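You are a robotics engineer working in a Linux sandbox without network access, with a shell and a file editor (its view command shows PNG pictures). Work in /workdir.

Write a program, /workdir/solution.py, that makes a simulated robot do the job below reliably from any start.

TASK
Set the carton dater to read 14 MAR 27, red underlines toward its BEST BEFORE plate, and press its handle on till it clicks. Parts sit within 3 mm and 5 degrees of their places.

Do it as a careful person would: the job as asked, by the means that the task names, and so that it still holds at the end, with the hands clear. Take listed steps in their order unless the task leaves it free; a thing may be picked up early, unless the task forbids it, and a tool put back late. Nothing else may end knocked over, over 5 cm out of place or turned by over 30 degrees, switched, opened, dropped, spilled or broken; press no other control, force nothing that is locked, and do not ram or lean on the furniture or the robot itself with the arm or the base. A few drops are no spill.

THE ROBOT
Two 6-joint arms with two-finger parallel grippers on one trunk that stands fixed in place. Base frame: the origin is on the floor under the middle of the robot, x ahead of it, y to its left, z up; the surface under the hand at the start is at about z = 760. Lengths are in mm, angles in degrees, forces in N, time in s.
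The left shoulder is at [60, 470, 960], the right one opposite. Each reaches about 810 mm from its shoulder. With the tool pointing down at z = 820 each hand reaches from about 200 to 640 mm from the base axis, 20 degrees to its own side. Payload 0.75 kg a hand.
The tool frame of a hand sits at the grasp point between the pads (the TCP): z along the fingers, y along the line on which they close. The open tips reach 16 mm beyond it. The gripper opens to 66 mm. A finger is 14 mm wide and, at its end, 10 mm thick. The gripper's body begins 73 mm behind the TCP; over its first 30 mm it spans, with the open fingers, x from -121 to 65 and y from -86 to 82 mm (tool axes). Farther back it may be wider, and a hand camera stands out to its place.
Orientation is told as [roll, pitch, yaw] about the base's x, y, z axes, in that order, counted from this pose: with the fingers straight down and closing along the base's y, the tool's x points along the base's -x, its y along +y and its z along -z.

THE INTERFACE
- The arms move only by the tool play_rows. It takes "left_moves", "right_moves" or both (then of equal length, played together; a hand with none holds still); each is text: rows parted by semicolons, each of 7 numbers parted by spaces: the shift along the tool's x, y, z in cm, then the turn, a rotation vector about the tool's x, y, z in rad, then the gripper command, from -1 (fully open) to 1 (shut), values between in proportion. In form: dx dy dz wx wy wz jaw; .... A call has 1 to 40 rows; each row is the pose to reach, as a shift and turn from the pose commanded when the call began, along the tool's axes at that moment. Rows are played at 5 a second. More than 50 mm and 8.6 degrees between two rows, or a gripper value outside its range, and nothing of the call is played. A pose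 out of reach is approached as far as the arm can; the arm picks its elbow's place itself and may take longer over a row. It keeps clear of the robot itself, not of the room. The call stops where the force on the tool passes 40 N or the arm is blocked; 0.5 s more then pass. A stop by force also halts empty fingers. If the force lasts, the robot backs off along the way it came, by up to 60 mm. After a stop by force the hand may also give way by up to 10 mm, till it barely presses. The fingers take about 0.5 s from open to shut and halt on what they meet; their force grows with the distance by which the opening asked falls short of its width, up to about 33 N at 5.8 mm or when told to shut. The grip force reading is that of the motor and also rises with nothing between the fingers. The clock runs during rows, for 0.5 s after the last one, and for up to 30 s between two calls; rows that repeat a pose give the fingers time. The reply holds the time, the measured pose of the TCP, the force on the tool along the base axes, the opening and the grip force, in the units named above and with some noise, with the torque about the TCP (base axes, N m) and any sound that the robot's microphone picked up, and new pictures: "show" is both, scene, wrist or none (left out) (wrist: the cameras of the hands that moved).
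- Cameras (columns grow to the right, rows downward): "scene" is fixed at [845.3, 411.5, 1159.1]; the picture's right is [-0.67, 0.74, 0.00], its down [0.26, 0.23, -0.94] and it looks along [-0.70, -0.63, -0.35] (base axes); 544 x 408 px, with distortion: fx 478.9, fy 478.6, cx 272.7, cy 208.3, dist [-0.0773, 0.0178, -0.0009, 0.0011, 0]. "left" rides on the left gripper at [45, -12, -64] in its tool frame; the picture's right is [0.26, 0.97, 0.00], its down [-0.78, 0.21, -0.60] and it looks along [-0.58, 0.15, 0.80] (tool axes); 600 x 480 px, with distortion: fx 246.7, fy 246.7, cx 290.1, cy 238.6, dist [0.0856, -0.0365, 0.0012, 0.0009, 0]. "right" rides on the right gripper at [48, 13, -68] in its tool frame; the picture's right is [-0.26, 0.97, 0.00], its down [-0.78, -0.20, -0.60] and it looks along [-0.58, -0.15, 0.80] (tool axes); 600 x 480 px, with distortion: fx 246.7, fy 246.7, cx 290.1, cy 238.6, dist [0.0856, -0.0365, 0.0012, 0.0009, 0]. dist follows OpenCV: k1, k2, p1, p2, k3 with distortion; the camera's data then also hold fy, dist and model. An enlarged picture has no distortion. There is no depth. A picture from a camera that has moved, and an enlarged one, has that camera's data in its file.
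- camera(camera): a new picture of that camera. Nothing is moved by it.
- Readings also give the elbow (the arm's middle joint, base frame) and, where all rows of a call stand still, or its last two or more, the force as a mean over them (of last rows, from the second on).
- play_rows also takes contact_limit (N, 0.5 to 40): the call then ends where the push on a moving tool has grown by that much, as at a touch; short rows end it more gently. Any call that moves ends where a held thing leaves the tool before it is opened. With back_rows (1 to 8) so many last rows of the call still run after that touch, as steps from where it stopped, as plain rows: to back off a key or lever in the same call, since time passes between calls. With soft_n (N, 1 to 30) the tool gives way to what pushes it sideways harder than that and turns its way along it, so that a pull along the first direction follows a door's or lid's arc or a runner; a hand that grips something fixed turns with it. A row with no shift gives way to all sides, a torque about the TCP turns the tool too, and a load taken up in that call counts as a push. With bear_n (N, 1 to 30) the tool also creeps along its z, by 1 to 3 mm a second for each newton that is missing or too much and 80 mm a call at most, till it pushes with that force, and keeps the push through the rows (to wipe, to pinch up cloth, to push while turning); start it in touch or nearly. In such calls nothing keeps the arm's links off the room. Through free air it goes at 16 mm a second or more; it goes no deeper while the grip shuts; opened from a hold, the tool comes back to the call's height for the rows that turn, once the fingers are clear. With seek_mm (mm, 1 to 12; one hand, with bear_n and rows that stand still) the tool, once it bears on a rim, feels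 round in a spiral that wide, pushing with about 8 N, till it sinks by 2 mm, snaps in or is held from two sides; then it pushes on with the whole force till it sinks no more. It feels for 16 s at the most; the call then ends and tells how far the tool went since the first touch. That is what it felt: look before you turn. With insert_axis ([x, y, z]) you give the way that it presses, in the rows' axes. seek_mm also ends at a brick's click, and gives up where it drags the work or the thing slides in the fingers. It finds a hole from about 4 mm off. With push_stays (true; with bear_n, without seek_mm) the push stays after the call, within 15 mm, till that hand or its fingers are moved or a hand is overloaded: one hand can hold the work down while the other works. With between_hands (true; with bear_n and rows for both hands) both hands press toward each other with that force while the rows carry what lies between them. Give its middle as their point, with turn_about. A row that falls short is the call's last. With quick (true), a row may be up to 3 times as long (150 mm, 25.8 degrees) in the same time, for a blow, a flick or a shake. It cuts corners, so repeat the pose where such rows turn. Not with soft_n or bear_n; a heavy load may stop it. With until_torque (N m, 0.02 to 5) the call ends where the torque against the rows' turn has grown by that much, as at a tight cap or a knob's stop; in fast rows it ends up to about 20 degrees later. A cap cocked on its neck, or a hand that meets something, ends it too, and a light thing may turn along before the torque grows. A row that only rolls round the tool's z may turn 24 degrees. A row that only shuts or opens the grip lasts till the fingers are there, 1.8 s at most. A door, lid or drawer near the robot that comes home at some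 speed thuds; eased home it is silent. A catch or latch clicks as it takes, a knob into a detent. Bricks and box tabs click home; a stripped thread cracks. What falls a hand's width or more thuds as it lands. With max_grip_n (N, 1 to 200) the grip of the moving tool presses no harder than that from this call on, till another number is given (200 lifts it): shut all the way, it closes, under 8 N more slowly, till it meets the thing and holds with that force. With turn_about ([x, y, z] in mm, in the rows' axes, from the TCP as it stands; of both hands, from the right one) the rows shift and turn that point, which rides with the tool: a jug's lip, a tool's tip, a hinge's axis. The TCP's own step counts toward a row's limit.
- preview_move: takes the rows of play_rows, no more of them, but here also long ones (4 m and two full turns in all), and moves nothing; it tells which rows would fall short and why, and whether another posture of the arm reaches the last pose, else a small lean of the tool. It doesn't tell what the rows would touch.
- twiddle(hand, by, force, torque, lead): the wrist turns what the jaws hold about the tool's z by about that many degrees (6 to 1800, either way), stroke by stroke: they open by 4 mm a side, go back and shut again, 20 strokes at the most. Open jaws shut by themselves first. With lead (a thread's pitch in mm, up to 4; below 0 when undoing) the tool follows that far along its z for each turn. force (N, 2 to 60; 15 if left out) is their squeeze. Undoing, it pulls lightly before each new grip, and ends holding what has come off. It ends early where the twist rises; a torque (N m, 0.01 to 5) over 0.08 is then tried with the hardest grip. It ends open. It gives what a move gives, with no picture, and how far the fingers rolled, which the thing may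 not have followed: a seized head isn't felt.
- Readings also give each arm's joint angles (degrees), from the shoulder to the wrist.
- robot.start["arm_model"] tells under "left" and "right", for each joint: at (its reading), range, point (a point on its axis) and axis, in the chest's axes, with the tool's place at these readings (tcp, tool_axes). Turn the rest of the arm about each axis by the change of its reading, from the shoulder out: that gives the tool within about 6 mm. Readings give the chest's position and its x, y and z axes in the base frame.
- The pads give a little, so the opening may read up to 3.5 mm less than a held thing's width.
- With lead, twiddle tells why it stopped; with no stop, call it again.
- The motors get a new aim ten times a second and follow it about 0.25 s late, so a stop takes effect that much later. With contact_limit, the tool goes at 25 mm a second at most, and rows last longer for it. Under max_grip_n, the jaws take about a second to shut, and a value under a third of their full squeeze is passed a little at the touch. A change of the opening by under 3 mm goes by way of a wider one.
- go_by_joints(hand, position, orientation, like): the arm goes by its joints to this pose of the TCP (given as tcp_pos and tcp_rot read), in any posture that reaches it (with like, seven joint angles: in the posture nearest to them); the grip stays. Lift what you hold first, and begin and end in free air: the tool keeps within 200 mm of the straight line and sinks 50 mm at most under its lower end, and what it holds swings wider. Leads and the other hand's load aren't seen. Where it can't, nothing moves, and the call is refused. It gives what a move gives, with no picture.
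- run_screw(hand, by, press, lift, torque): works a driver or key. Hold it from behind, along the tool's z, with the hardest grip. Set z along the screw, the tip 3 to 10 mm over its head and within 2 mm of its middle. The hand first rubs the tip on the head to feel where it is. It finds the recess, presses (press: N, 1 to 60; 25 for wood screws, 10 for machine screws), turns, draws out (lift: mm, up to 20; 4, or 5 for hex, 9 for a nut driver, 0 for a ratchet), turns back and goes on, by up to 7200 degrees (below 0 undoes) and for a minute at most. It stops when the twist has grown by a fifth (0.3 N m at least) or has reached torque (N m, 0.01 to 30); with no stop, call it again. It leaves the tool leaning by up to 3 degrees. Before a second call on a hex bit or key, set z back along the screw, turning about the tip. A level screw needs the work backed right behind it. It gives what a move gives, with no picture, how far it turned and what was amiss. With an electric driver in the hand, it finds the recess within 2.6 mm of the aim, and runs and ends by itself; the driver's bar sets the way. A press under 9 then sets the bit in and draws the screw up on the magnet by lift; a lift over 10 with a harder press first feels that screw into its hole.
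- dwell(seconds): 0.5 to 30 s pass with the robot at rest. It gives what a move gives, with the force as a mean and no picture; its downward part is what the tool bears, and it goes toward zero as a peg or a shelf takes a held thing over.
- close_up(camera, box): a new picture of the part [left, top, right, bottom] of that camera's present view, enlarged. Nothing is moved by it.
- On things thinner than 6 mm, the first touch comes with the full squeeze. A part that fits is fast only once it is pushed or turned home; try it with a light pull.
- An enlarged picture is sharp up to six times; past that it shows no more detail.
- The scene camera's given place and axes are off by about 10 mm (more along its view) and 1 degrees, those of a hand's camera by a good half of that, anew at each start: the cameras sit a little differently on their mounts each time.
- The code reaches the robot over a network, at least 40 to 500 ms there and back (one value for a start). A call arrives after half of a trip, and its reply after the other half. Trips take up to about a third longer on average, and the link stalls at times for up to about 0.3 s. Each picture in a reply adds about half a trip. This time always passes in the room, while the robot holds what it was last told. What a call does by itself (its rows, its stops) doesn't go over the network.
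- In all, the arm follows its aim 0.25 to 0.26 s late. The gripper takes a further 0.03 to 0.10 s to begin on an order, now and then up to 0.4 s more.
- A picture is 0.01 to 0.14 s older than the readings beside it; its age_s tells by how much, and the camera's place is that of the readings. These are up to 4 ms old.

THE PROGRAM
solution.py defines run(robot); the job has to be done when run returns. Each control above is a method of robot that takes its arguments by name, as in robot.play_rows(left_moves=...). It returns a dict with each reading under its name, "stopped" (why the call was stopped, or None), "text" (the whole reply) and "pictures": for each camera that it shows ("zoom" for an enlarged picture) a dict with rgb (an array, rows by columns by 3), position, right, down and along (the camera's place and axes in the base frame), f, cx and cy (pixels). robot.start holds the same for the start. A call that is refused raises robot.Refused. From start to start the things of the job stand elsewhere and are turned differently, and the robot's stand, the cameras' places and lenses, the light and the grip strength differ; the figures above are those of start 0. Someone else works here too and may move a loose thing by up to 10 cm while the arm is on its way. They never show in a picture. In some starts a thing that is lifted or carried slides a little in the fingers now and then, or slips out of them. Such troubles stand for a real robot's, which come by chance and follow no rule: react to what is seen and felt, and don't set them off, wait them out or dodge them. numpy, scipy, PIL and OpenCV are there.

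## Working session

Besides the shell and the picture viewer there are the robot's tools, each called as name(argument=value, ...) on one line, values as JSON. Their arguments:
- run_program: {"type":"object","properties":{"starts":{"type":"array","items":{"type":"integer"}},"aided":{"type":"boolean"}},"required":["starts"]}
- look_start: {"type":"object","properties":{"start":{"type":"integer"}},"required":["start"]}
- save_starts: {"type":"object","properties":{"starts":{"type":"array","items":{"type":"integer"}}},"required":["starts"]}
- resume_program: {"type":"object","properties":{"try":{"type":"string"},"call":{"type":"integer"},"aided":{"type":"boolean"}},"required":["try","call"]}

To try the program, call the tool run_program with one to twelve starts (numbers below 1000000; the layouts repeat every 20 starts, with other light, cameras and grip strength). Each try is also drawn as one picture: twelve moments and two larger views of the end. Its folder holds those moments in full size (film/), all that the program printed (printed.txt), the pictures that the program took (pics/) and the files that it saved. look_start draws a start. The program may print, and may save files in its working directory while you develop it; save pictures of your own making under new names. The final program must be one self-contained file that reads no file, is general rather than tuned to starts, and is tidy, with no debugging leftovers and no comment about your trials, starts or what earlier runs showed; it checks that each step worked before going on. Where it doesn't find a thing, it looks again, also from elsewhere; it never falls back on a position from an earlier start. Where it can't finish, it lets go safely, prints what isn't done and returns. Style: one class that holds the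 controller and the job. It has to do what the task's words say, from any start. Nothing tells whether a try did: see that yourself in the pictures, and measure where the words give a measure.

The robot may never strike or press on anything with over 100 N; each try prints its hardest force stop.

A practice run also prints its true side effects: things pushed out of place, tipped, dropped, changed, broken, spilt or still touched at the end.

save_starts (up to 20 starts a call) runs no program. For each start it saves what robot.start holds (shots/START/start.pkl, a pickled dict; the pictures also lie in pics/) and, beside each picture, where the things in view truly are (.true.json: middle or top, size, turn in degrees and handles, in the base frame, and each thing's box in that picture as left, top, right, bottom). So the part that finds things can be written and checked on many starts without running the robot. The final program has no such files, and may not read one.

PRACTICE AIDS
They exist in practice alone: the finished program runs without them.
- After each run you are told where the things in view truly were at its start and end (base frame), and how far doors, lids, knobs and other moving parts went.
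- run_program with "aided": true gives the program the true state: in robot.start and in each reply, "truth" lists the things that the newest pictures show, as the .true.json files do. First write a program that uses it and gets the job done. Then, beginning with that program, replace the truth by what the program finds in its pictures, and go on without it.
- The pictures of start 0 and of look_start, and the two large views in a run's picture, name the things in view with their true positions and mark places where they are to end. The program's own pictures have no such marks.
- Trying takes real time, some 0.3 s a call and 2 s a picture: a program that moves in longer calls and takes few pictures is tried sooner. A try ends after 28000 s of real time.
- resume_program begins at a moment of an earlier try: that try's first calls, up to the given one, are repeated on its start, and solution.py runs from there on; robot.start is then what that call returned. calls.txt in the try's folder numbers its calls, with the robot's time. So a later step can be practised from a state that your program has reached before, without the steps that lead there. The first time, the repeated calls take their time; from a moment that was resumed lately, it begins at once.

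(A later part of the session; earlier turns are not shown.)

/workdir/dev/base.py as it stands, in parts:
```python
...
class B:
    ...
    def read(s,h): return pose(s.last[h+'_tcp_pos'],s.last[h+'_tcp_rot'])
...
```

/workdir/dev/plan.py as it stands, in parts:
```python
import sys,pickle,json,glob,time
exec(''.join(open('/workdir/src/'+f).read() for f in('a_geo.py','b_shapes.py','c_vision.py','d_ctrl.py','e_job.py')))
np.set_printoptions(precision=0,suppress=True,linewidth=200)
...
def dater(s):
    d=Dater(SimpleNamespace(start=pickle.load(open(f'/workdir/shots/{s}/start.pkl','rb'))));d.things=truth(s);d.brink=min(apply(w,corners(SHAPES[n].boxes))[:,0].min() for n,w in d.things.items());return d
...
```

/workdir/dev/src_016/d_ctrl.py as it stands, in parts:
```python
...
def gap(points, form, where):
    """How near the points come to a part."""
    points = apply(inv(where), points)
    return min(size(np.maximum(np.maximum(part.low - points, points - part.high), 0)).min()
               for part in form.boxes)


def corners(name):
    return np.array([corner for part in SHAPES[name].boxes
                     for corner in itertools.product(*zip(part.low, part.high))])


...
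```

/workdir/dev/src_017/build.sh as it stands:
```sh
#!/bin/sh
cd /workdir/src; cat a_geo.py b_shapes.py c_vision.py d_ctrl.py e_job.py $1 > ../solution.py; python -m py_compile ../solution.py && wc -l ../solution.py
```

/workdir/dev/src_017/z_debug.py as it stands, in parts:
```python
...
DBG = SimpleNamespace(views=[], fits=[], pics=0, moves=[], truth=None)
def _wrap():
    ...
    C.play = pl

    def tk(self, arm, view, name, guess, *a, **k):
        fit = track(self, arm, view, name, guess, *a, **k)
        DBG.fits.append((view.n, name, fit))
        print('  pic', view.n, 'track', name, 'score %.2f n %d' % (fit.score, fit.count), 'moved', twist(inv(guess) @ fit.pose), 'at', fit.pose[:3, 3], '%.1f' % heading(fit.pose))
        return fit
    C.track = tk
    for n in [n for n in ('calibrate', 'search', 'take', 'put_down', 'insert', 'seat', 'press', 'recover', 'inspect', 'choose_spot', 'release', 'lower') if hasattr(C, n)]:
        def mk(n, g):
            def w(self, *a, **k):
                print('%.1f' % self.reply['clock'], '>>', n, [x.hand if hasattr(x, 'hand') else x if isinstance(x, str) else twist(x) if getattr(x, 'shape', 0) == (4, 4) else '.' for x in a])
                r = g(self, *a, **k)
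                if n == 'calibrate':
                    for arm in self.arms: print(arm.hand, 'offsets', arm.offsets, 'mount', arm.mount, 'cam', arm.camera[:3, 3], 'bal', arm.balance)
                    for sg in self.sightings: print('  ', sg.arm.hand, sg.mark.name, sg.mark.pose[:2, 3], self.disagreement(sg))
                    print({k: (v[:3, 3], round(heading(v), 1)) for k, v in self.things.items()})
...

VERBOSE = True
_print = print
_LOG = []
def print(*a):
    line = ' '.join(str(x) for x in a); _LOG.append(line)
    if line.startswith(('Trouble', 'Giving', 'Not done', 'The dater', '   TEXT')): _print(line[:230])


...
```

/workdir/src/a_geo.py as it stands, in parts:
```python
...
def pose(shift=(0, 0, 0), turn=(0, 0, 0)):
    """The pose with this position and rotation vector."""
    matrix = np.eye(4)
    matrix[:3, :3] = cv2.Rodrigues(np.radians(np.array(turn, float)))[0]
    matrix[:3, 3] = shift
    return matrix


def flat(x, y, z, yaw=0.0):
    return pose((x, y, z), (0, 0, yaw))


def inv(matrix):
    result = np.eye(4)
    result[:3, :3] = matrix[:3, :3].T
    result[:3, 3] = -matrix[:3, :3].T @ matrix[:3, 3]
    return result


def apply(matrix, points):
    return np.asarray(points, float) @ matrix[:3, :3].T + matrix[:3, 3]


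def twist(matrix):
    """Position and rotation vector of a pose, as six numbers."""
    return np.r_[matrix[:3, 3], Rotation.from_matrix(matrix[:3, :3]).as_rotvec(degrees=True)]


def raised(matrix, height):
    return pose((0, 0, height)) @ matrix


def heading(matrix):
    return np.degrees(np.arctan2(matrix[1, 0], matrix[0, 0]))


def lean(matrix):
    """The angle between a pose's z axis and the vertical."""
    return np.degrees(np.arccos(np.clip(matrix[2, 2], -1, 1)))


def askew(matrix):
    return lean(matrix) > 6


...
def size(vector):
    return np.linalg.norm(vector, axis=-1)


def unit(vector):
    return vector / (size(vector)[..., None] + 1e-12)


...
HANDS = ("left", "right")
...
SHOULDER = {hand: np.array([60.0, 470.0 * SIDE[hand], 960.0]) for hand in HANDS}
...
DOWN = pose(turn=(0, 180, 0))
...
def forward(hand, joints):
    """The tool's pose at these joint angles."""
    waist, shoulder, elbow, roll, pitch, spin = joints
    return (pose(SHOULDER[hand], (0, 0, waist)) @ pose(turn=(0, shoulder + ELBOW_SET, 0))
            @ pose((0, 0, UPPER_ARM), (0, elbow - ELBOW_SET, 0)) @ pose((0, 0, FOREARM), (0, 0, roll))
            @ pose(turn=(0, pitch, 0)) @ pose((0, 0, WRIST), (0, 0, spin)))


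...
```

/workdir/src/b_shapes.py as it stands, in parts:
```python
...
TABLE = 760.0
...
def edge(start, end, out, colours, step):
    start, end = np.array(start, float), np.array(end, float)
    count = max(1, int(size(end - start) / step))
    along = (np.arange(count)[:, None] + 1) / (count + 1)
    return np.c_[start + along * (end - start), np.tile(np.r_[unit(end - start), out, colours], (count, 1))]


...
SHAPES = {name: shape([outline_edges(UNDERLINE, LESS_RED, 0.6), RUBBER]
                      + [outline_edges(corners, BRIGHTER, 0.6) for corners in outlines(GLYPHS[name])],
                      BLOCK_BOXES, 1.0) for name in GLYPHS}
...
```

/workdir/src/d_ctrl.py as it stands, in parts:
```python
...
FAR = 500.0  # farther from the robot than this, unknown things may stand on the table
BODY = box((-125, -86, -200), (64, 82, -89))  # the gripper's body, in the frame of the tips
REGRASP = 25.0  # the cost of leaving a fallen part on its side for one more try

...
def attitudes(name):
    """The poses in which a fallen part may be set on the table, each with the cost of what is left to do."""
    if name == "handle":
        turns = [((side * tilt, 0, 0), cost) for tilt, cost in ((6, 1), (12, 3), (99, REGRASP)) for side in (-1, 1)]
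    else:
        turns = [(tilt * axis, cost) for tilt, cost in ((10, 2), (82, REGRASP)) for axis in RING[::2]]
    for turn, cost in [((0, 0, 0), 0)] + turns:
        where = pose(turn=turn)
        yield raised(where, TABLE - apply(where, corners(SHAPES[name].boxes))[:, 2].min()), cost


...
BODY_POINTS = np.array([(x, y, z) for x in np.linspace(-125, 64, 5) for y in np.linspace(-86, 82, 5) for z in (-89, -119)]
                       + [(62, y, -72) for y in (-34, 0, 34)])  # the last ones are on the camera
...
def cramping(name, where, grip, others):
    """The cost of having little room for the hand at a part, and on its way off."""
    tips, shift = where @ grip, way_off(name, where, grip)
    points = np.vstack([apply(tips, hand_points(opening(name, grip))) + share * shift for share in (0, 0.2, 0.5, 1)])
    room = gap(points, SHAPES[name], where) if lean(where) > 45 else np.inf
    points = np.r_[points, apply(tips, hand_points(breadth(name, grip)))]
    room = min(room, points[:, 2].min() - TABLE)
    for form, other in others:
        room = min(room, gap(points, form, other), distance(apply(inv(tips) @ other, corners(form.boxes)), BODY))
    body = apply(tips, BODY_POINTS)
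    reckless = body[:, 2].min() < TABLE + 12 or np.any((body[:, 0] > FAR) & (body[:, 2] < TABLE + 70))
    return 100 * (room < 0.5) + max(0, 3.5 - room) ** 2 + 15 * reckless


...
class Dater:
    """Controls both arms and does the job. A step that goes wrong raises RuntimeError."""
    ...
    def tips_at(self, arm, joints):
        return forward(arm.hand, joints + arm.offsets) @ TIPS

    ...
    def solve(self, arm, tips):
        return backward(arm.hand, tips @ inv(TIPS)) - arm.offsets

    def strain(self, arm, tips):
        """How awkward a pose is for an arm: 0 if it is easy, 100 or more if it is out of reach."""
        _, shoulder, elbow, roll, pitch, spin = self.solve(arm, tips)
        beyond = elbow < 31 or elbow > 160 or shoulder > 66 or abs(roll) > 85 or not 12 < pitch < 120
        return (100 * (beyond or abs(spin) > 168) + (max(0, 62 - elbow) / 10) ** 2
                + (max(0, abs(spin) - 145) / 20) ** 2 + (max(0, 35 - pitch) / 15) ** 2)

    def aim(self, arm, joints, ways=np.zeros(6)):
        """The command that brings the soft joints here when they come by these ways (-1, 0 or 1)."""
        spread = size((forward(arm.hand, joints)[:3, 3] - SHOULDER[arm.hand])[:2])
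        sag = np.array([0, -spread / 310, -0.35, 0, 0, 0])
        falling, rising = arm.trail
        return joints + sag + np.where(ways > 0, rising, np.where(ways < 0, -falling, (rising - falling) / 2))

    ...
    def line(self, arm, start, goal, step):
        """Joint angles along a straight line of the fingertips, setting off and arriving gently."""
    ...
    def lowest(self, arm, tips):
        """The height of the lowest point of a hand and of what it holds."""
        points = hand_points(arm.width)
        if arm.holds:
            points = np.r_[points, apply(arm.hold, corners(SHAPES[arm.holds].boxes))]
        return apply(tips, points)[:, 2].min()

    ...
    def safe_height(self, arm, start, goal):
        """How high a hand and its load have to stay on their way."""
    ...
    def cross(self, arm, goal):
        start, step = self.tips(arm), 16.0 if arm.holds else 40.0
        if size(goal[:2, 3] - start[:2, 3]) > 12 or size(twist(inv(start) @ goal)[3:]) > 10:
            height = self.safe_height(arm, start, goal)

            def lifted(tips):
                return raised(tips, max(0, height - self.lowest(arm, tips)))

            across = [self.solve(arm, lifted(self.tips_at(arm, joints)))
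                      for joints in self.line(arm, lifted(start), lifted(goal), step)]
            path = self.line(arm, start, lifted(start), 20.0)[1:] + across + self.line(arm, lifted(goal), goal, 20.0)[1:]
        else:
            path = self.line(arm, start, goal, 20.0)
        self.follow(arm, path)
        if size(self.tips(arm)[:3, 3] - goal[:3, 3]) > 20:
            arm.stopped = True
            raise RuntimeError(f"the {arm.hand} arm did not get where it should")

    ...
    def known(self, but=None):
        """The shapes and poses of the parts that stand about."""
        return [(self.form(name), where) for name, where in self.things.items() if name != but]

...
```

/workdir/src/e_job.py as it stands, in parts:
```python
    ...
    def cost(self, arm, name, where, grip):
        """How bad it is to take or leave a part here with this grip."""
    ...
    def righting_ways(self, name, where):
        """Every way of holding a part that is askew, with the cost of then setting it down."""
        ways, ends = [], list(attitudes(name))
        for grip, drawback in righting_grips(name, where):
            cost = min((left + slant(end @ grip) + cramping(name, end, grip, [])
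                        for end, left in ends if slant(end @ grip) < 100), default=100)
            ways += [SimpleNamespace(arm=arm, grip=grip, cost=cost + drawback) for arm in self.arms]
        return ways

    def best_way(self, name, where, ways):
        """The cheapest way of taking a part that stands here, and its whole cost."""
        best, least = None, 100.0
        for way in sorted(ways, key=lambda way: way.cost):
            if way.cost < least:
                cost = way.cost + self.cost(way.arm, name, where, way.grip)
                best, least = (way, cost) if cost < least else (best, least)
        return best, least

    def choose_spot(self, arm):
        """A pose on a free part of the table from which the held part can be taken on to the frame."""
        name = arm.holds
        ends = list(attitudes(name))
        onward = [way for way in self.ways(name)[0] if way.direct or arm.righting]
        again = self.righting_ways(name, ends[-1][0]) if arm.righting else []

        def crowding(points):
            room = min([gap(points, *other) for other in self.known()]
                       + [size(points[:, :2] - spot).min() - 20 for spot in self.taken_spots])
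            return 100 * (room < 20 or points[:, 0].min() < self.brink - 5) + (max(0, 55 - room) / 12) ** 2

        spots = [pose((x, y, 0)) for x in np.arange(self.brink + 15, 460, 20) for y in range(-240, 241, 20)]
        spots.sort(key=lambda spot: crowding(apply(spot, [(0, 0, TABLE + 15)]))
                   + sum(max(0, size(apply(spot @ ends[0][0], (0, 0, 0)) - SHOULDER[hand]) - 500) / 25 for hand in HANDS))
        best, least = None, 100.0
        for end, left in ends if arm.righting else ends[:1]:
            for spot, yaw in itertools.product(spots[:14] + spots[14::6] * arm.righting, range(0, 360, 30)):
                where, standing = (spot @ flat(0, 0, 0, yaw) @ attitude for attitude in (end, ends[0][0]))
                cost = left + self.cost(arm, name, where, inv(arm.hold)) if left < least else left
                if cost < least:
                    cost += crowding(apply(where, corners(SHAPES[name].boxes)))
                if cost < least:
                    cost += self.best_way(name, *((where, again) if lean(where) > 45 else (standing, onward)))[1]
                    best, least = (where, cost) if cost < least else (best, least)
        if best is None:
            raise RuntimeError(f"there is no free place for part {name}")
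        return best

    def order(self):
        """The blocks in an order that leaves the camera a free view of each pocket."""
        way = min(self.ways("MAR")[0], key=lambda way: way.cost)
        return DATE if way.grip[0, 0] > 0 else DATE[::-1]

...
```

```bash
cd /workdir/src; sed -i 's/20.0)\[1:\] + across + self.line(arm, lifted(goal), goal, 20.0)\[1:\]/20.0) + across + self.line(arm, lifted(goal), goal, 20.0)/' d_ctrl.py; cd ../dev; cat > plan2.py <<'E'
from plan import *
rng=np.random.default_rng(int(sys.argv[2]))
kind=sys.argv[1]
for s in rng.permutation([s for s in range(20) if s!=5])[:int(sys.argv[3])]:
    d=dater(s);t0=time.time();name='handle' if kind=='h' else '4'
    a=d.things.pop(name)[:2,3];b=d.things['frame'][:2,3]
    for k in range(200):
        turn=((99,0,0),(-99,0,0))[k%2] if kind=='h' else ((82,0,0),(0,82,0),(-82,0,0),(0,-82,0),(180,0,0))[rng.integers(5)]
        w=pose(turn=turn);w=raised(w,TABLE-apply(w,corners(SHAPES[name].boxes))[:,2].min())
        w=flat(*(a+(b-a)*rng.random()+rng.normal(size=2)*30),0,rng.random()*360)@w
        pts=apply(w,np.vstack([np.linspace(p.low,p.high,8) for p in SHAPES[name].boxes]+[corners(SHAPES[name].boxes)]))
        if min(gap(pts,*o) for o in d.known())>2: break
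    d.things[name]=w;line='%d %s %s room %d:'%(s,turn,w[:2,3],min(gap(pts,*o) for o in d.known()))
    for leg in range(4):
        w=d.things[name]
        if not askew(w): line+=' UP';break
        way,c=d.best_way(name,w,d.righting_ways(name,w))
        if way is None: line+=' NO WAY';break
        arm=way.arm;line+=' %s pick %.1f lean %d grip %d'%(arm.hand[0],d.cost(arm,name,w,way.grip),lean(w@way.grip@DOWN),lean(way.grip@DOWN));d.things.pop(name);arm.holds,arm.hold,arm.righting=name,inv(way.grip),True
        try: w=d.choose_spot(arm)
        except RuntimeError as e: line+=str(e);break
        line+=' put %s part %d tool %d c %.1f |'%(w[:2,3],lean(w),lean(w@way.grip@DOWN),d.cost(arm,name,w,way.grip));d.things[name]=w if lean(w)>45 else flat(*w[:2,3],TABLE+SHAPES[name].height,heading(w));arm.holds=None
    print(line,'%.0fs'%(time.time()-t0),flush=True)
E
export OMP_NUM_THREADS=1 OPENBLAS_NUM_THREADS=1; (timeout 550 python plan2.py b 0 12 > o1.txt 2>&1 &) ; timeout 550 python plan2.py h 0 12; sleep 20; cat o1.txt
```

```text
2 (99, 0, 0) [ 409. -198.] room -4: r pick 5.9 lean 30 grip 68 put [ 460. -220.] part 11 tool 56 c 11.3 | UP 6s
11 (99, 0, 0) [ 388. -179.] room -4: r pick 5.9 lean 30 grip 68 put [ 449. -200.] part 11 tool 56 c 11.3 | UP 8s
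3 (99, 0, 0) [365. -33.] room -4: r pick 5.9 lean 30 grip 68 put [290.   0.] part 11 tool 56 c 9.7 | UP 9s
15 (99, 0, 0) [417. -76.] room -4: l pick 6.5 lean 30 grip 68 put [ 395. -160.] part 11 tool 56 c 13.1 | UP 6s
0 (99, 0, 0) [ 338. -294.] room -4: r pick 0.0 lean 1 grip 100 put [ 416. -220.] part 99 tool 0 c 0.0 | r pick 5.9 lean 30 grip 68 put [ 336. -180.] part 11 tool 56 c 11.7 | UP 8s
13 (99, 0, 0) [ 413. -173.] room -4: r pick 0.0 lean 1 grip 100 put [ 384. -240.] part 99 tool 0 c 0.0 | r pick 5.9 lean 30 grip 68 put [ 384. -240.] part 99 tool 30 c 5.9 | r pick 5.9 lean 30 grip 68 put [ 384. -240.] part 99 tool 30 c 5.9 | r pick 5.9 lean 30 grip 68 put [ 384. -240.] part 99 tool 30 c 5.9 | 24s
4 (99, 0, 0) [ 445. -283.] room -4: r pick 0.0 lean 1 grip 100 put [ 427. -160.] part 99 tool 0 c 0.0 | r pick 5.9 lean 30 grip 68 put [ 447. -240.] part 11 tool 56 c 9.7 | UP 33s
19 (-99, 0, 0) [ 306. -138.] room -4: r pick 7.8 lean 30 grip 68 put [261. -80.] part 11 tool 56 c 9.7 | UP 11s
8 (-99, 0, 0) [ 388. -152.] room -4: r pick 0.0 lean 0 grip 100 put [ 417. -140.] part 99 tool 0 c 0.0 | r pick 5.9 lean 30 grip 68 put [ 397. -120.] part 11 tool 56 c 9.7 | UP 34s
6 (99, 0, 0) [ 405. -228.] room -4: r pick 0.2 lean 6 grip 91 put [ 428. -140.] part 99 tool 6 c 0.2 | r pick 5.9 lean 30 grip 68 put [ 428. -180.] part 11 tool 56 c 11.3 | UP 34s
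18 (99, 0, 0) [355. -31.] room -4: r pick 5.9 lean 31 grip 68 put [289. -60.] part 11 tool 56 c 9.7 | UP 9s
17 (-99, 0, 0) [ 344. -129.] room -4: r pick 5.9 lean 30 grip 68 put [ 391. -240.] part 11 tool 56 c 9.7 | UP 9s
2 (-82, 0, 0) [441. -48.] room -1: r pick 0.5 lean 12 grip 70 put [360.   0.] part 10 tool 60 c 26.1 | UP 14s
11 (82, 0, 0) [398. -53.] room -1: r pick 3.2 lean 32 grip 49 put [269.   0.] part 10 tool 39 c 4.9 | UP 12s
3 (0, -82, 0) [414. 168.] room -1: l pick 0.0 lean 2 grip 80 put [270.   0.] part 82 tool 1 c 0.0 | l pick 3.2 lean 31 grip 50 put [270.   0.] part 10 tool 40 c 4.9 | UP 49s
15 (-82, 0, 0) [478.  51.] room -1: l pick 1.1 lean 12 grip 69 put [315.  80.] part 82 tool 12 c 0.4 | l pick 3.2 lean 31 grip 50 put [315.  80.] part 10 tool 40 c 4.9 | UP 33s
0 (0, 82, 0) [390. -94.] room -1: r pick 0.2 lean 1 grip 79 put [336. -40.] part 82 tool 1 c 0.0 | r pick 3.2 lean 31 grip 50 put [336. -40.] part 10 tool 40 c 4.9 | UP 34s
13 (180, 0, 0) [461.  27.] room -1: NO WAY 1s
4 (180, 0, 0) [462.  61.] room -1: NO WAY 1s
19 (180, 0, 0) [417. 166.] room -1: NO WAY 1s
8 (-82, 0, 0) [410.  74.] room -1: l pick 5.5 lean 42 grip 39 put [317. 180.] part 10 tool 29 c 2.8 | UP 14s
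6 (82, 0, 0) [370. -78.] room -1: r pick 1.8 lean 21 grip 60 put [268.   0.] part 10 tool 50 c 7.7 | UP 11s
18 (82, 0, 0) [311.  30.] room -1: l pick 7.0 lean 32 grip 49 put [269. -60.] part 10 tool 39 c 4.9 | UP 15s
17 (0, -82, 0) [381.  57.] room -1: l pick 2.0 lean 21 grip 60 put [ 271. -120.] part 10 tool 50 c 7.7 | UP 12s
```

```bash
cd /workdir/src; python - <<'E'
def sub(f,a,b):
    s=open(f).read(); assert s.count(a)==1,(f,a); open(f,'w').write(s.replace(a,b))
sub('d_ctrl.py','REGRASP = 25.0','REGRASP = 45.0')
sub('d_ctrl.py','((10, 2), (82, REGRASP)) for axis','((10, 2), (82, REGRASP), (105, REGRASP)) for axis')
s=open('e_job.py').read()
a=s.index('    def choose_spot('); b=s.index('    def order(')
s=s[:a]+'''    def crowding(self, points):
        """The cost of putting a part that has these points near others or near the table's edge."""
        room = min([gap(points, *other) for other in self.known()]
                   + [size(points[:, :2] - spot).min() - 20 for spot in self.taken_spots])
        return 100 * (room < 20 or points[:, 0].min() < self.brink - 5) + (max(0, 55 - room) / 12) ** 2

    def choose_spot(self, arm):
        """A pose on a free part of the table from which the held part can be taken on to the frame."""
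        name, best, least = arm.holds, None, 100.0
        spots = [np.array([x, y, TABLE + 15]) for x in np.arange(self.brink + 15, 460, 20) for y in range(-240, 241, 20)]
        spots.sort(key=lambda spot: self.crowding(spot[None])
                   + sum(max(0, size(spot - SHOULDER[hand]) - 505) / 25 for hand in HANDS))
        spots = spots[:14] + spots[14::6] * arm.righting
        for attitude, left in attitudes(name)[:None if arm.righting else 1]:
            if left >= least:
                continue
            lying = lean(attitude) > 45
            rest = attitude if lying else attitudes(name)[0][0]
            ways = (self.righting_ways(name, rest) if lying
                    else [way for way in self.ways(name)[0] if way.direct or arm.righting])
            bound = min(way.cost for way in ways)
            for place in (flat(x, y, 0, yaw) for x, y, _ in spots for yaw in range(0, 360, 30)):
                cost = left + self.cost(arm, name, place @ attitude, inv(arm.hold))
                if cost + bound < least:
                    cost += self.crowding(apply(place @ attitude, corners(SHAPES[name].boxes)))
                if cost + bound < least:
                    cost += self.best_way(name, place @ rest, ways, least - cost)[1]
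                    best, least = (place @ attitude, cost) if cost < least - 0.01 else (best, least)
        if best is None:
            raise RuntimeError(f"there is no free place for part {name}")
        return best

'''+s[b:]
s=s.replace('''    def best_way(self, name, where, ways):
        """The cheapest way of taking a part that stands here, and its whole cost."""
        best, least = None, 100.0
''','''    def best_way(self, name, where, ways, least=100.0):
        """The cheapest way of taking a part that is here and its whole cost, if that is under least."""
        best = None
''').replace("ways, ends = [], list(attitudes(name))","ways, ends = [], attitudes(name)")
open('e_job.py','w').write(s)
sub('d_ctrl.py','''    for turn, cost in [((0, 0, 0), 0)] + turns:
        where = pose(turn=turn)
        yield raised(where, TABLE - apply(where, corners(SHAPES[name].boxes))[:, 2].min()), cost
''','''    poses = [(pose(turn=turn), cost) for turn, cost in [((0, 0, 0), 0)] + turns]
    return [(raised(where, TABLE - apply(where, corners(SHAPES[name].boxes))[:, 2].min()), cost) for where, cost in poses]
''')
E
cd ../dev; export OMP_NUM_THREADS=1 OPENBLAS_NUM_THREADS=1; (timeout 550 python plan2.py b 0 19 > o1.txt 2>&1 &) ; timeout 550 python plan2.py h 0 19 | sed 's/ room -.//; s/pick/p/g'; sleep 45; cat o1.txt| sed 's/ room -.//; s/pick/p/g'
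```

```text
2 (99, 0, 0) [ 409. -198.]: r p 5.9 lean 30 grip 68 put [ 420. -220.] part 11 tool 56 c 11.4 | UP 5s
11 (99, 0, 0) [ 388. -179.]: r p 5.9 lean 30 grip 68 put [ 449. -200.] part 11 tool 56 c 11.3 | UP 8s
3 (99, 0, 0) [365. -33.]: r p 5.9 lean 30 grip 68 put [290.   0.] part 11 tool 56 c 9.7 | UP 8s
15 (99, 0, 0) [417. -76.]: l p 6.5 lean 30 grip 68 put [ 375. -200.] part 11 tool 56 c 10.9 | UP 6s
0 (99, 0, 0) [ 338. -294.]: r p 0.0 lean 1 grip 100 put [ 396. -240.] part 99 tool 0 c 0.0 | r p 5.9 lean 30 grip 68 put [356. -80.] part 11 tool 56 c 9.7 | UP 17s
13 (99, 0, 0) [ 413. -173.]: r p 20.9 lean 30 grip 68 put [ 444. -240.] part 11 tool 56 c 9.7 | UP 6s
4 (99, 0, 0) [ 445. -283.]: r p 20.9 lean 30 grip 68 put [ 387. -180.] part 11 tool 56 c 11.3 | UP 7s
19 (-99, 0, 0) [ 306. -138.]: r p 7.8 lean 30 grip 68 put [261. -80.] part 11 tool 56 c 9.7 | UP 8s
8 (-99, 0, 0) [ 388. -152.]: r p 20.9 lean 30 grip 68 put [ 437. -180.] part 11 tool 56 c 9.7 | UP 8s
6 (99, 0, 0) [ 405. -228.]: r p 0.2 lean 6 grip 91 put [ 448. -160.] part 99 tool 6 c 0.2 | r p 5.9 lean 30 grip 68 put [ 448. -220.] part 11 tool 56 c 9.7 | UP 28s
18 (99, 0, 0) [355. -31.]: r p 5.9 lean 31 grip 68 put [289. -60.] part 11 tool 56 c 9.7 | UP 8s
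17 (-99, 0, 0) [ 344. -129.]: r p 5.9 lean 30 grip 68 put [ 371. -240.] part 11 tool 56 c 9.7 | UP 8s
9 (-99, 0, 0) [ 357. -291.]: r p 10.3 lean 30 grip 68 put [ 429. -220.] part 11 tool 56 c 9.7 | UP 7s
12 (-99, 0, 0) [403.  89.]: l p 6.0 lean 30 grip 68 put [343.   0.] part 11 tool 56 c 9.7 | UP 6s
7 (99, 0, 0) [ 357. -208.]: r p 5.9 lean 31 grip 68 put [ 402. -240.] part 11 tool 56 c 11.4 | UP 6s
14 (99, 0, 0) [ 379. -150.]: r p 20.9 lean 30 grip 68 put [ 394. -240.] part 11 tool 56 c 9.9 | UP 7s
10 (99, 0, 0) [ 334. -219.]: r p 5.9 lean 30 grip 68 put [301.   0.] part 11 tool 56 c 9.7 | UP 7s
1 (99, 0, 0) [ 365. -289.]: r p 5.9 lean 30 grip 68 put [ 366. -240.] part 11 tool 56 c 9.8 | UP 7s
16 (-99, 0, 0) [ 422. -142.]: r p 6.3 lean 31 grip 68 put [340. -40.] part 11 tool 56 c 9.7 | UP 6s
2 (-82, 0, 0) [441. -48.]: r p 18.2 lean 32 grip 49 put [360.   0.] part 10 tool 39 c 4.9 | UP 13s
11 (82, 0, 0) [398. -53.]: r p 3.2 lean 32 grip 49 put [269.   0.] part 10 tool 39 c 4.9 | UP 15s
3 (0, -82, 0) [414. 168.]: l p 16.5 lean 22 grip 60 put [270.   0.] part 10 tool 50 c 7.7 | UP 13s
15 (-82, 0, 0) [478.  51.]: l p 16.9 lean 21 grip 60 put [315.  80.] part 10 tool 50 c 7.7 | UP 10s
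0 (0, 82, 0) [390. -94.]: r p 3.2 lean 12 grip 70 put [336. -40.] part 10 tool 60 c 26.1 | UP 5s
13 (180, 0, 0) [461.  27.]: r p 4.9 lean 40 grip 139 put [ 404. -180.] part 105 tool 34 c 3.8 | r p 24.3 lean 55 grip 49 put [ 364. -180.] part 10 tool 39 c 4.9 | UP 33s
4 (180, 0, 0) [462.  61.]: r p 20.0 lean 40 grip 139 put [ 327. -180.] part 105 tool 34 c 3.8 | r p 3.8 lean 35 grip 70 put [ 327. -220.] part 10 tool 60 c 26.3 | UP 33s
19 (180, 0, 0) [417. 166.]: l p 19.5 lean 29 grip 150 put [281.   0.] part 105 tool 45 c 6.4 | l p 3.8 lean 35 grip 70 put [261. -20.] part 10 tool 60 c 26.1 | UP 30s
8 (-82, 0, 0) [410.  74.]: l p 5.5 lean 42 grip 39 put [317. 180.] part 10 tool 29 c 2.8 | UP 13s
6 (82, 0, 0) [370. -78.]: r p 1.8 lean 21 grip 60 put [268.   0.] part 10 tool 50 c 7.7 | UP 10s
18 (82, 0, 0) [311.  30.]: l p 7.0 lean 32 grip 49 put [269. -60.] part 10 tool 39 c 4.9 | UP 13s
17 (0, -82, 0) [381.  57.]: l p 2.0 lean 21 grip 60 put [ 271. -120.] part 10 tool 50 c 7.7 | UP 11s
```

```bash
cd /workdir/src; python - <<'E'
def sub(f,a,b):
    s=open(f).read(); assert s.count(a)==1,(f,a); open(f,'w').write(s.replace(a,b))
sub('d_ctrl.py','''    room = min(room, points[:, 2].min() - TABLE)
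''','''    body = apply(tips, BODY_POINTS)
    room = min(room, points[:, 2].min() - TABLE, (body[:, 2].min() - TABLE - 5) / 4)
''')
sub('d_ctrl.py','''    body = apply(tips, BODY_POINTS)
    reckless = body[:, 2].min() < TABLE + 12 or np.any((body[:, 0] > FAR) & (body[:, 2] < TABLE + 70))
''','''    reckless = np.any((body[:, 0] > FAR) & (body[:, 2] < TABLE + 70))
''')
sub('z_debug.py',"'release', 'lower')","'release', 'lower', 'seek_fallen')")
sub('z_debug.py',"""VERBOSE = True
""","""_ff = find_fallen


def find_fallen(view, name, others, hints=()):
    fit = _ff(view, name, others, hints)
    if fit is not None: DBG.fits.append((view.n, name, fit))
    print('  pic', view.n, 'fallen', name, None if fit is None else 'score %.2f n %d lean %.0f at %s' % (fit.score, fit.count, lean(fit.pose), fit.pose[:3, 3]))
    return fit


VERBOSE = True
""")
sub('z_debug.py',"'%.1f' % heading(fit.pose))","'%.1f' % heading(fit.pose), 'lean %.1f' % lean(fit.pose))")
E
cat > t_slip.py <<'E'


def _inject():
    cross = Dater.cross
    done = {}

    def cr(self, arm, goal):
        start = self.tips(arm); name = arm.holds
        if name and not arm.righting and name in SLIPS and name not in done and size(goal[:2, 3] - start[:2, 3]) > 60:
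            done[name] = 1
            rng = np.random.default_rng(int(abs(start[0, 3]) * 100))
            share, tilt = SLIPS[name]
            share = rng.uniform(.2, .85) if share is None else share
            path = self.line(arm, start, goal, 16.0)
            height = self.safe_height(arm, start, goal) if not tilt else TABLE + 45
            tips = [self.tips_at(arm, j) for j in path]
            k = int(np.argmin([abs(size(t[:2, 3] - start[:2, 3]) - share * size(goal[:2, 3] - start[:2, 3])) for t in tips]))
            t = tips[k]
            if tilt:
                t = min((t @ pose(turn=(s * tilt, 0, 0) if name == 'handle' else (0, s * tilt, 0)) for s in (-1, 1)), key=lambda t: self.strain(arm, t) + abs(lean(t @ DOWN) - tilt))
            t = raised(t, height - self.lowest(arm, t))
            way = unit((goal - start)[:3, 3] * (1, 1, 0))
            cross(self, arm, pose(-way * 30) @ t)
            cmds = [self.aim(arm, self.solve(arm, pose(way * (-30 + 12 * (i + 1))) @ t)) for i in range(4)]
            origin = inv(forward(arm.hand, arm.command))
            steps = [twist(origin @ forward(arm.hand, c)) for c in cmds + cmds[-1:] * 2]
            text = "; ".join(" ".join(f"{v:.5f}" for v in (*s[:3] / 10, *np.radians(s[3:]), 1 if i < 1 else -1)) for i, s in enumerate(steps))
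            self.reply = self.robot.play_rows(**{arm.hand + "_moves": text}, show="none")
            arm.command, arm.width = cmds[-1], 66.0
            raise RuntimeError(f'injected slip of {name} at {t[:3, 3]}')
        cross(self, arm, goal)
    Dater.cross = cr


SLIPS = {'1': (.55, 42), '4': (None, 0), '2': (None, 0), '7': (.5, 42), 'handle': (.45, 42)}
_inject()
E
./build.sh "z_debug.py t_slip.py"; cd ../dev; export OMP_NUM_THREADS=1 OPENBLAS_NUM_THREADS=1; timeout 300 python plan2.py b 0 8| sed 's/ room -.//; s/pick/p/g'
```

```text
1612 ../solution.py
2 (-82, 0, 0) [441. -48.]: r p 0.5 lean 12 grip 70 put [360.   0.] part 10 tool 60 c 18.7 | UP 5s
11 (82, 0, 0) [398. -53.]: r p 2.6 lean 21 grip 60 put [269.   0.] part 10 tool 50 c 7.7 | UP 12s
3 (0, -82, 0) [414. 168.]: l p 0.4 lean 12 grip 70 put [270.   0.] part 10 tool 60 c 19.2 | UP 7s
15 (-82, 0, 0) [478.  51.]: l p 1.4 lean 12 grip 70 put [315.  80.] part 10 tool 60 c 18.7 | UP 5s
0 (0, 82, 0) [390. -94.]: r p 3.2 lean 12 grip 70 put [336. -40.] part 10 tool 60 c 19.2 | UP 5s
13 (180, 0, 0) [461.  27.]: r p 2.8 lean 29 grip 150 put [ 364. -200.] part 105 tool 45 c 21.5 | r p 4.3 lean 35 grip 70 put [ 364. -180.] part 10 tool 60 c 18.7 | UP 28s
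4 (180, 0, 0) [462.  61.]: r p 20.0 lean 40 grip 139 put [ 327. -180.] part 105 tool 34 c 4.2 | r p 4.2 lean 35 grip 70 put [ 347. -240.] part 10 tool 60 c 18.9 | UP 27s
19 (180, 0, 0) [417. 166.]: l p 19.5 lean 29 grip 150 put [281.   0.] part 105 tool 45 c 6.4 | l p 5.6 lean 35 grip 70 put [261. -20.] part 10 tool 60 c 19.2 | UP 26s
```

```bash
cd /workdir/src; sed -i 's/(body\[:, 2\].min() - TABLE - 5) \/ 4/(body[:, 2].min() - TABLE - 8) \/ 4/' d_ctrl.py; ./build.sh "z_debug.py t_slip.py"
```

```text
1612 ../solution.py
```

run_program(starts=[12,9])

```text
start 12: the program ran to its end; ended at 583 s after 203 calls; force stops 0; side effects: none; picture: runs/018_start12/film.png
truly, at the start (base frame, mm): dater frame middle [389.0, 163.0, 774.0], turned 1.0 degrees; digit seven block middle [344.0, 390.0, 781.0], turned -65.0 degrees; digit one block middle [380.0, 314.0, 781.0], turned -65.0 degrees; march block middle [400.0, 416.0, 781.0], turned -65.0 degrees; digit two block middle [395.0, 368.0, 789.0], turned -158.0 degrees; digit four block middle [454.0, 302.0, 781.0], turned -65.0 degrees; dater handle middle [488.0, -81.0, 794.0], turned -157.0 degrees; may block middle [362.0, 352.0, 781.0], turned -65.0 degrees; digit three block middle [398.0, 276.0, 781.0], turned -65.0 degrees; digit nine block middle [436.0, 340.0, 781.0], turned -65.0 degrees; type case middle [399.0, 346.0, 767.0], turned -65.0 degrees; sealed nutmeg pouch middle [625.0, 15.0, 766.0]; teacup middle [630.0, 180.0, 791.0], turned -70.0 degrees; waybill sticker middle [625.0, -170.0, 761.0], turned -94.0 degrees; label backing card middle [625.0, -170.0, 760.0], turned -94.0 degrees; teacup middle [620.0, 300.0, 791.0], turned 60.0 degrees
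truly, at the end (base frame, mm): dater frame middle [389.0, 163.0, 774.0], turned 1.0 degrees; digit seven block middle [420.0, 319.0, 786.0], turned -163.0 degrees; digit one block middle [380.0, 313.0, 781.0], turned -59.0 degrees; march block middle [401.0, 416.0, 781.0], turned -65.0 degrees; digit two block middle [396.0, 367.0, 789.0], turned -158.0 degrees; digit four block middle [455.0, 303.0, 781.0], turned -61.0 degrees; dater handle middle [488.0, -81.0, 794.0], turned -157.0 degrees; may block middle [363.0, 351.0, 781.0], turned -65.0 degrees; digit nine block middle [436.0, 340.0, 781.0], turned -65.0 degrees; type case middle [400.0, 346.0, 767.0], turned -65.0 degrees; digit three block middle [398.0, 275.0, 781.0], turned -68.0 degrees; teacup middle [620.0, 300.0, 791.0], turned 60.0 degrees; thank-you card middle [610.0, 440.0, 761.0], turned -95.0 degrees; teacup middle [630.0, 180.0, 791.0], turned -70.0 degrees; waybill sticker middle [625.0, -170.0, 761.0], turned -94.0 degrees; label backing card middle [625.0, -170.0, 760.0], turned -94.0 degrees
Trouble: injected slip of 7 at [386.73 288.24 824.94]
Trouble: the fingers did not get down beside part 7
Trouble: the fingers did not get down beside part 7
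Trouble: the fingers did not get down beside part 7
Trouble: part 7 is not where it was expected
Trouble: the fingers did not get down beside part 7
Trouble: part 7 is not where it was expected
Trouble: the fingers did not get down beside part 7
Trouble: the fingers did not get down beside part 7
Trouble: the fingers did not get down beside part 7
Giving up: too much has gone wrong
Not done: not seen to sit in the frame: 1, 4, MAR, 2, 7, handle.

start 9: the program ran to its end; ended at 2323 s after 643 calls; force stops 0; side effects: type on the floor; picture: runs/018_start9/film.png
truly, at the start (base frame, mm): dater frame middle [322.0, -118.0, 774.0], turned 104.0 degrees; digit seven block middle [369.0, 157.0, 781.0], turned -102.0 degrees; digit one block middle [352.0, 75.0, 781.0], turned -102.0 degrees; march block middle [430.0, 145.0, 781.0], turned -102.0 degrees; digit two block middle [421.0, 104.0, 781.0], turned -102.0 degrees; digit four block middle [405.0, 21.0, 781.0], turned -102.0 degrees; dater handle middle [436.0, -281.0, 794.0], turned -144.0 degrees; may block middle [361.0, 116.0, 781.0], turned -102.0 degrees; digit three block middle [344.0, 34.0, 781.0], turned -102.0 degrees; digit nine block middle [413.0, 63.0, 781.0], turned -102.0 degrees; type case middle [387.0, 89.0, 767.0], turned -102.0 degrees; teacup middle [570.0, 50.0, 791.0], turned 60.0 degrees; thank-you card middle [560.0, 190.0, 761.0], turned -95.0 degrees; teacup middle [580.0, -70.0, 791.0], turned -70.0 degrees; teaspoon middle [660.0, 20.0, 767.0], turned -85.0 degrees; sealed nutmeg pouch middle [575.0, -235.0, 767.0]
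truly, at the end (base frame, mm): dater frame middle [322.0, -118.0, 774.0], turned 104.0 degrees; digit seven block middle [-445.0, 696.0, 12.0], turned 37.0 degrees; digit one block middle [352.0, 75.0, 781.0], turned -101.0 degrees; march block middle [429.0, 145.0, 781.0], turned -102.0 degrees; digit two block middle [421.0, 104.0, 781.0], turned -101.0 degrees; digit four block middle [404.0, 22.0, 781.0], turned -101.0 degrees; dater handle middle [436.0, -281.0, 794.0], turned -144.0 degrees; waybill sticker middle [575.0, -420.0, 761.0], turned -94.0 degrees; label backing card middle [575.0, -420.0, 760.0], turned -94.0 degrees; may block middle [360.0, 116.0, 781.0], turned -101.0 degrees; open mango pouch middle [610.0, 365.0, 768.0]; sealed nutmeg pouch middle [575.0, -235.0, 767.0]; thank-you card middle [560.0, 190.0, 761.0], turned -95.0 degrees; type case middle [387.0, 89.0, 767.0], turned -101.0 degrees; digit nine block middle [413.0, 63.0, 781.0], turned -101.0 degrees; sealer timer dial middle [581.0, 620.0, 788.0], turned to 0.0 degrees (shut 0.0, open 180.0)
truly, parts that move: sealer timer dial turns from 0 (shut) to 180 (open) degrees: 0 at the start, 0 to 0 on the way, 0 at the end; sealer arm turns from -24 (shut) to 0 (open) degrees: -24 at the start, -24 to -24 on the way, -24 at the end
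Trouble: injected slip of 7 at [338.45  31.94 826.45]
   TEXT 273.5 ['heard: thud'] 'thud' None
Trouble: part 7 was not found
Trouble: part 7 was not found
Trouble: part 7 was not found
Trouble: part 7 was not found
Trouble: part 7 was not found
Trouble: part 7 was not found
Trouble: part 7 was not found
Trouble: part 7 was not found
Trouble: part 7 was not found
Giving up: too much has gone wrong
Not done: not seen to sit in the frame: 1, 4, MAR, 2, 7, handle.
```

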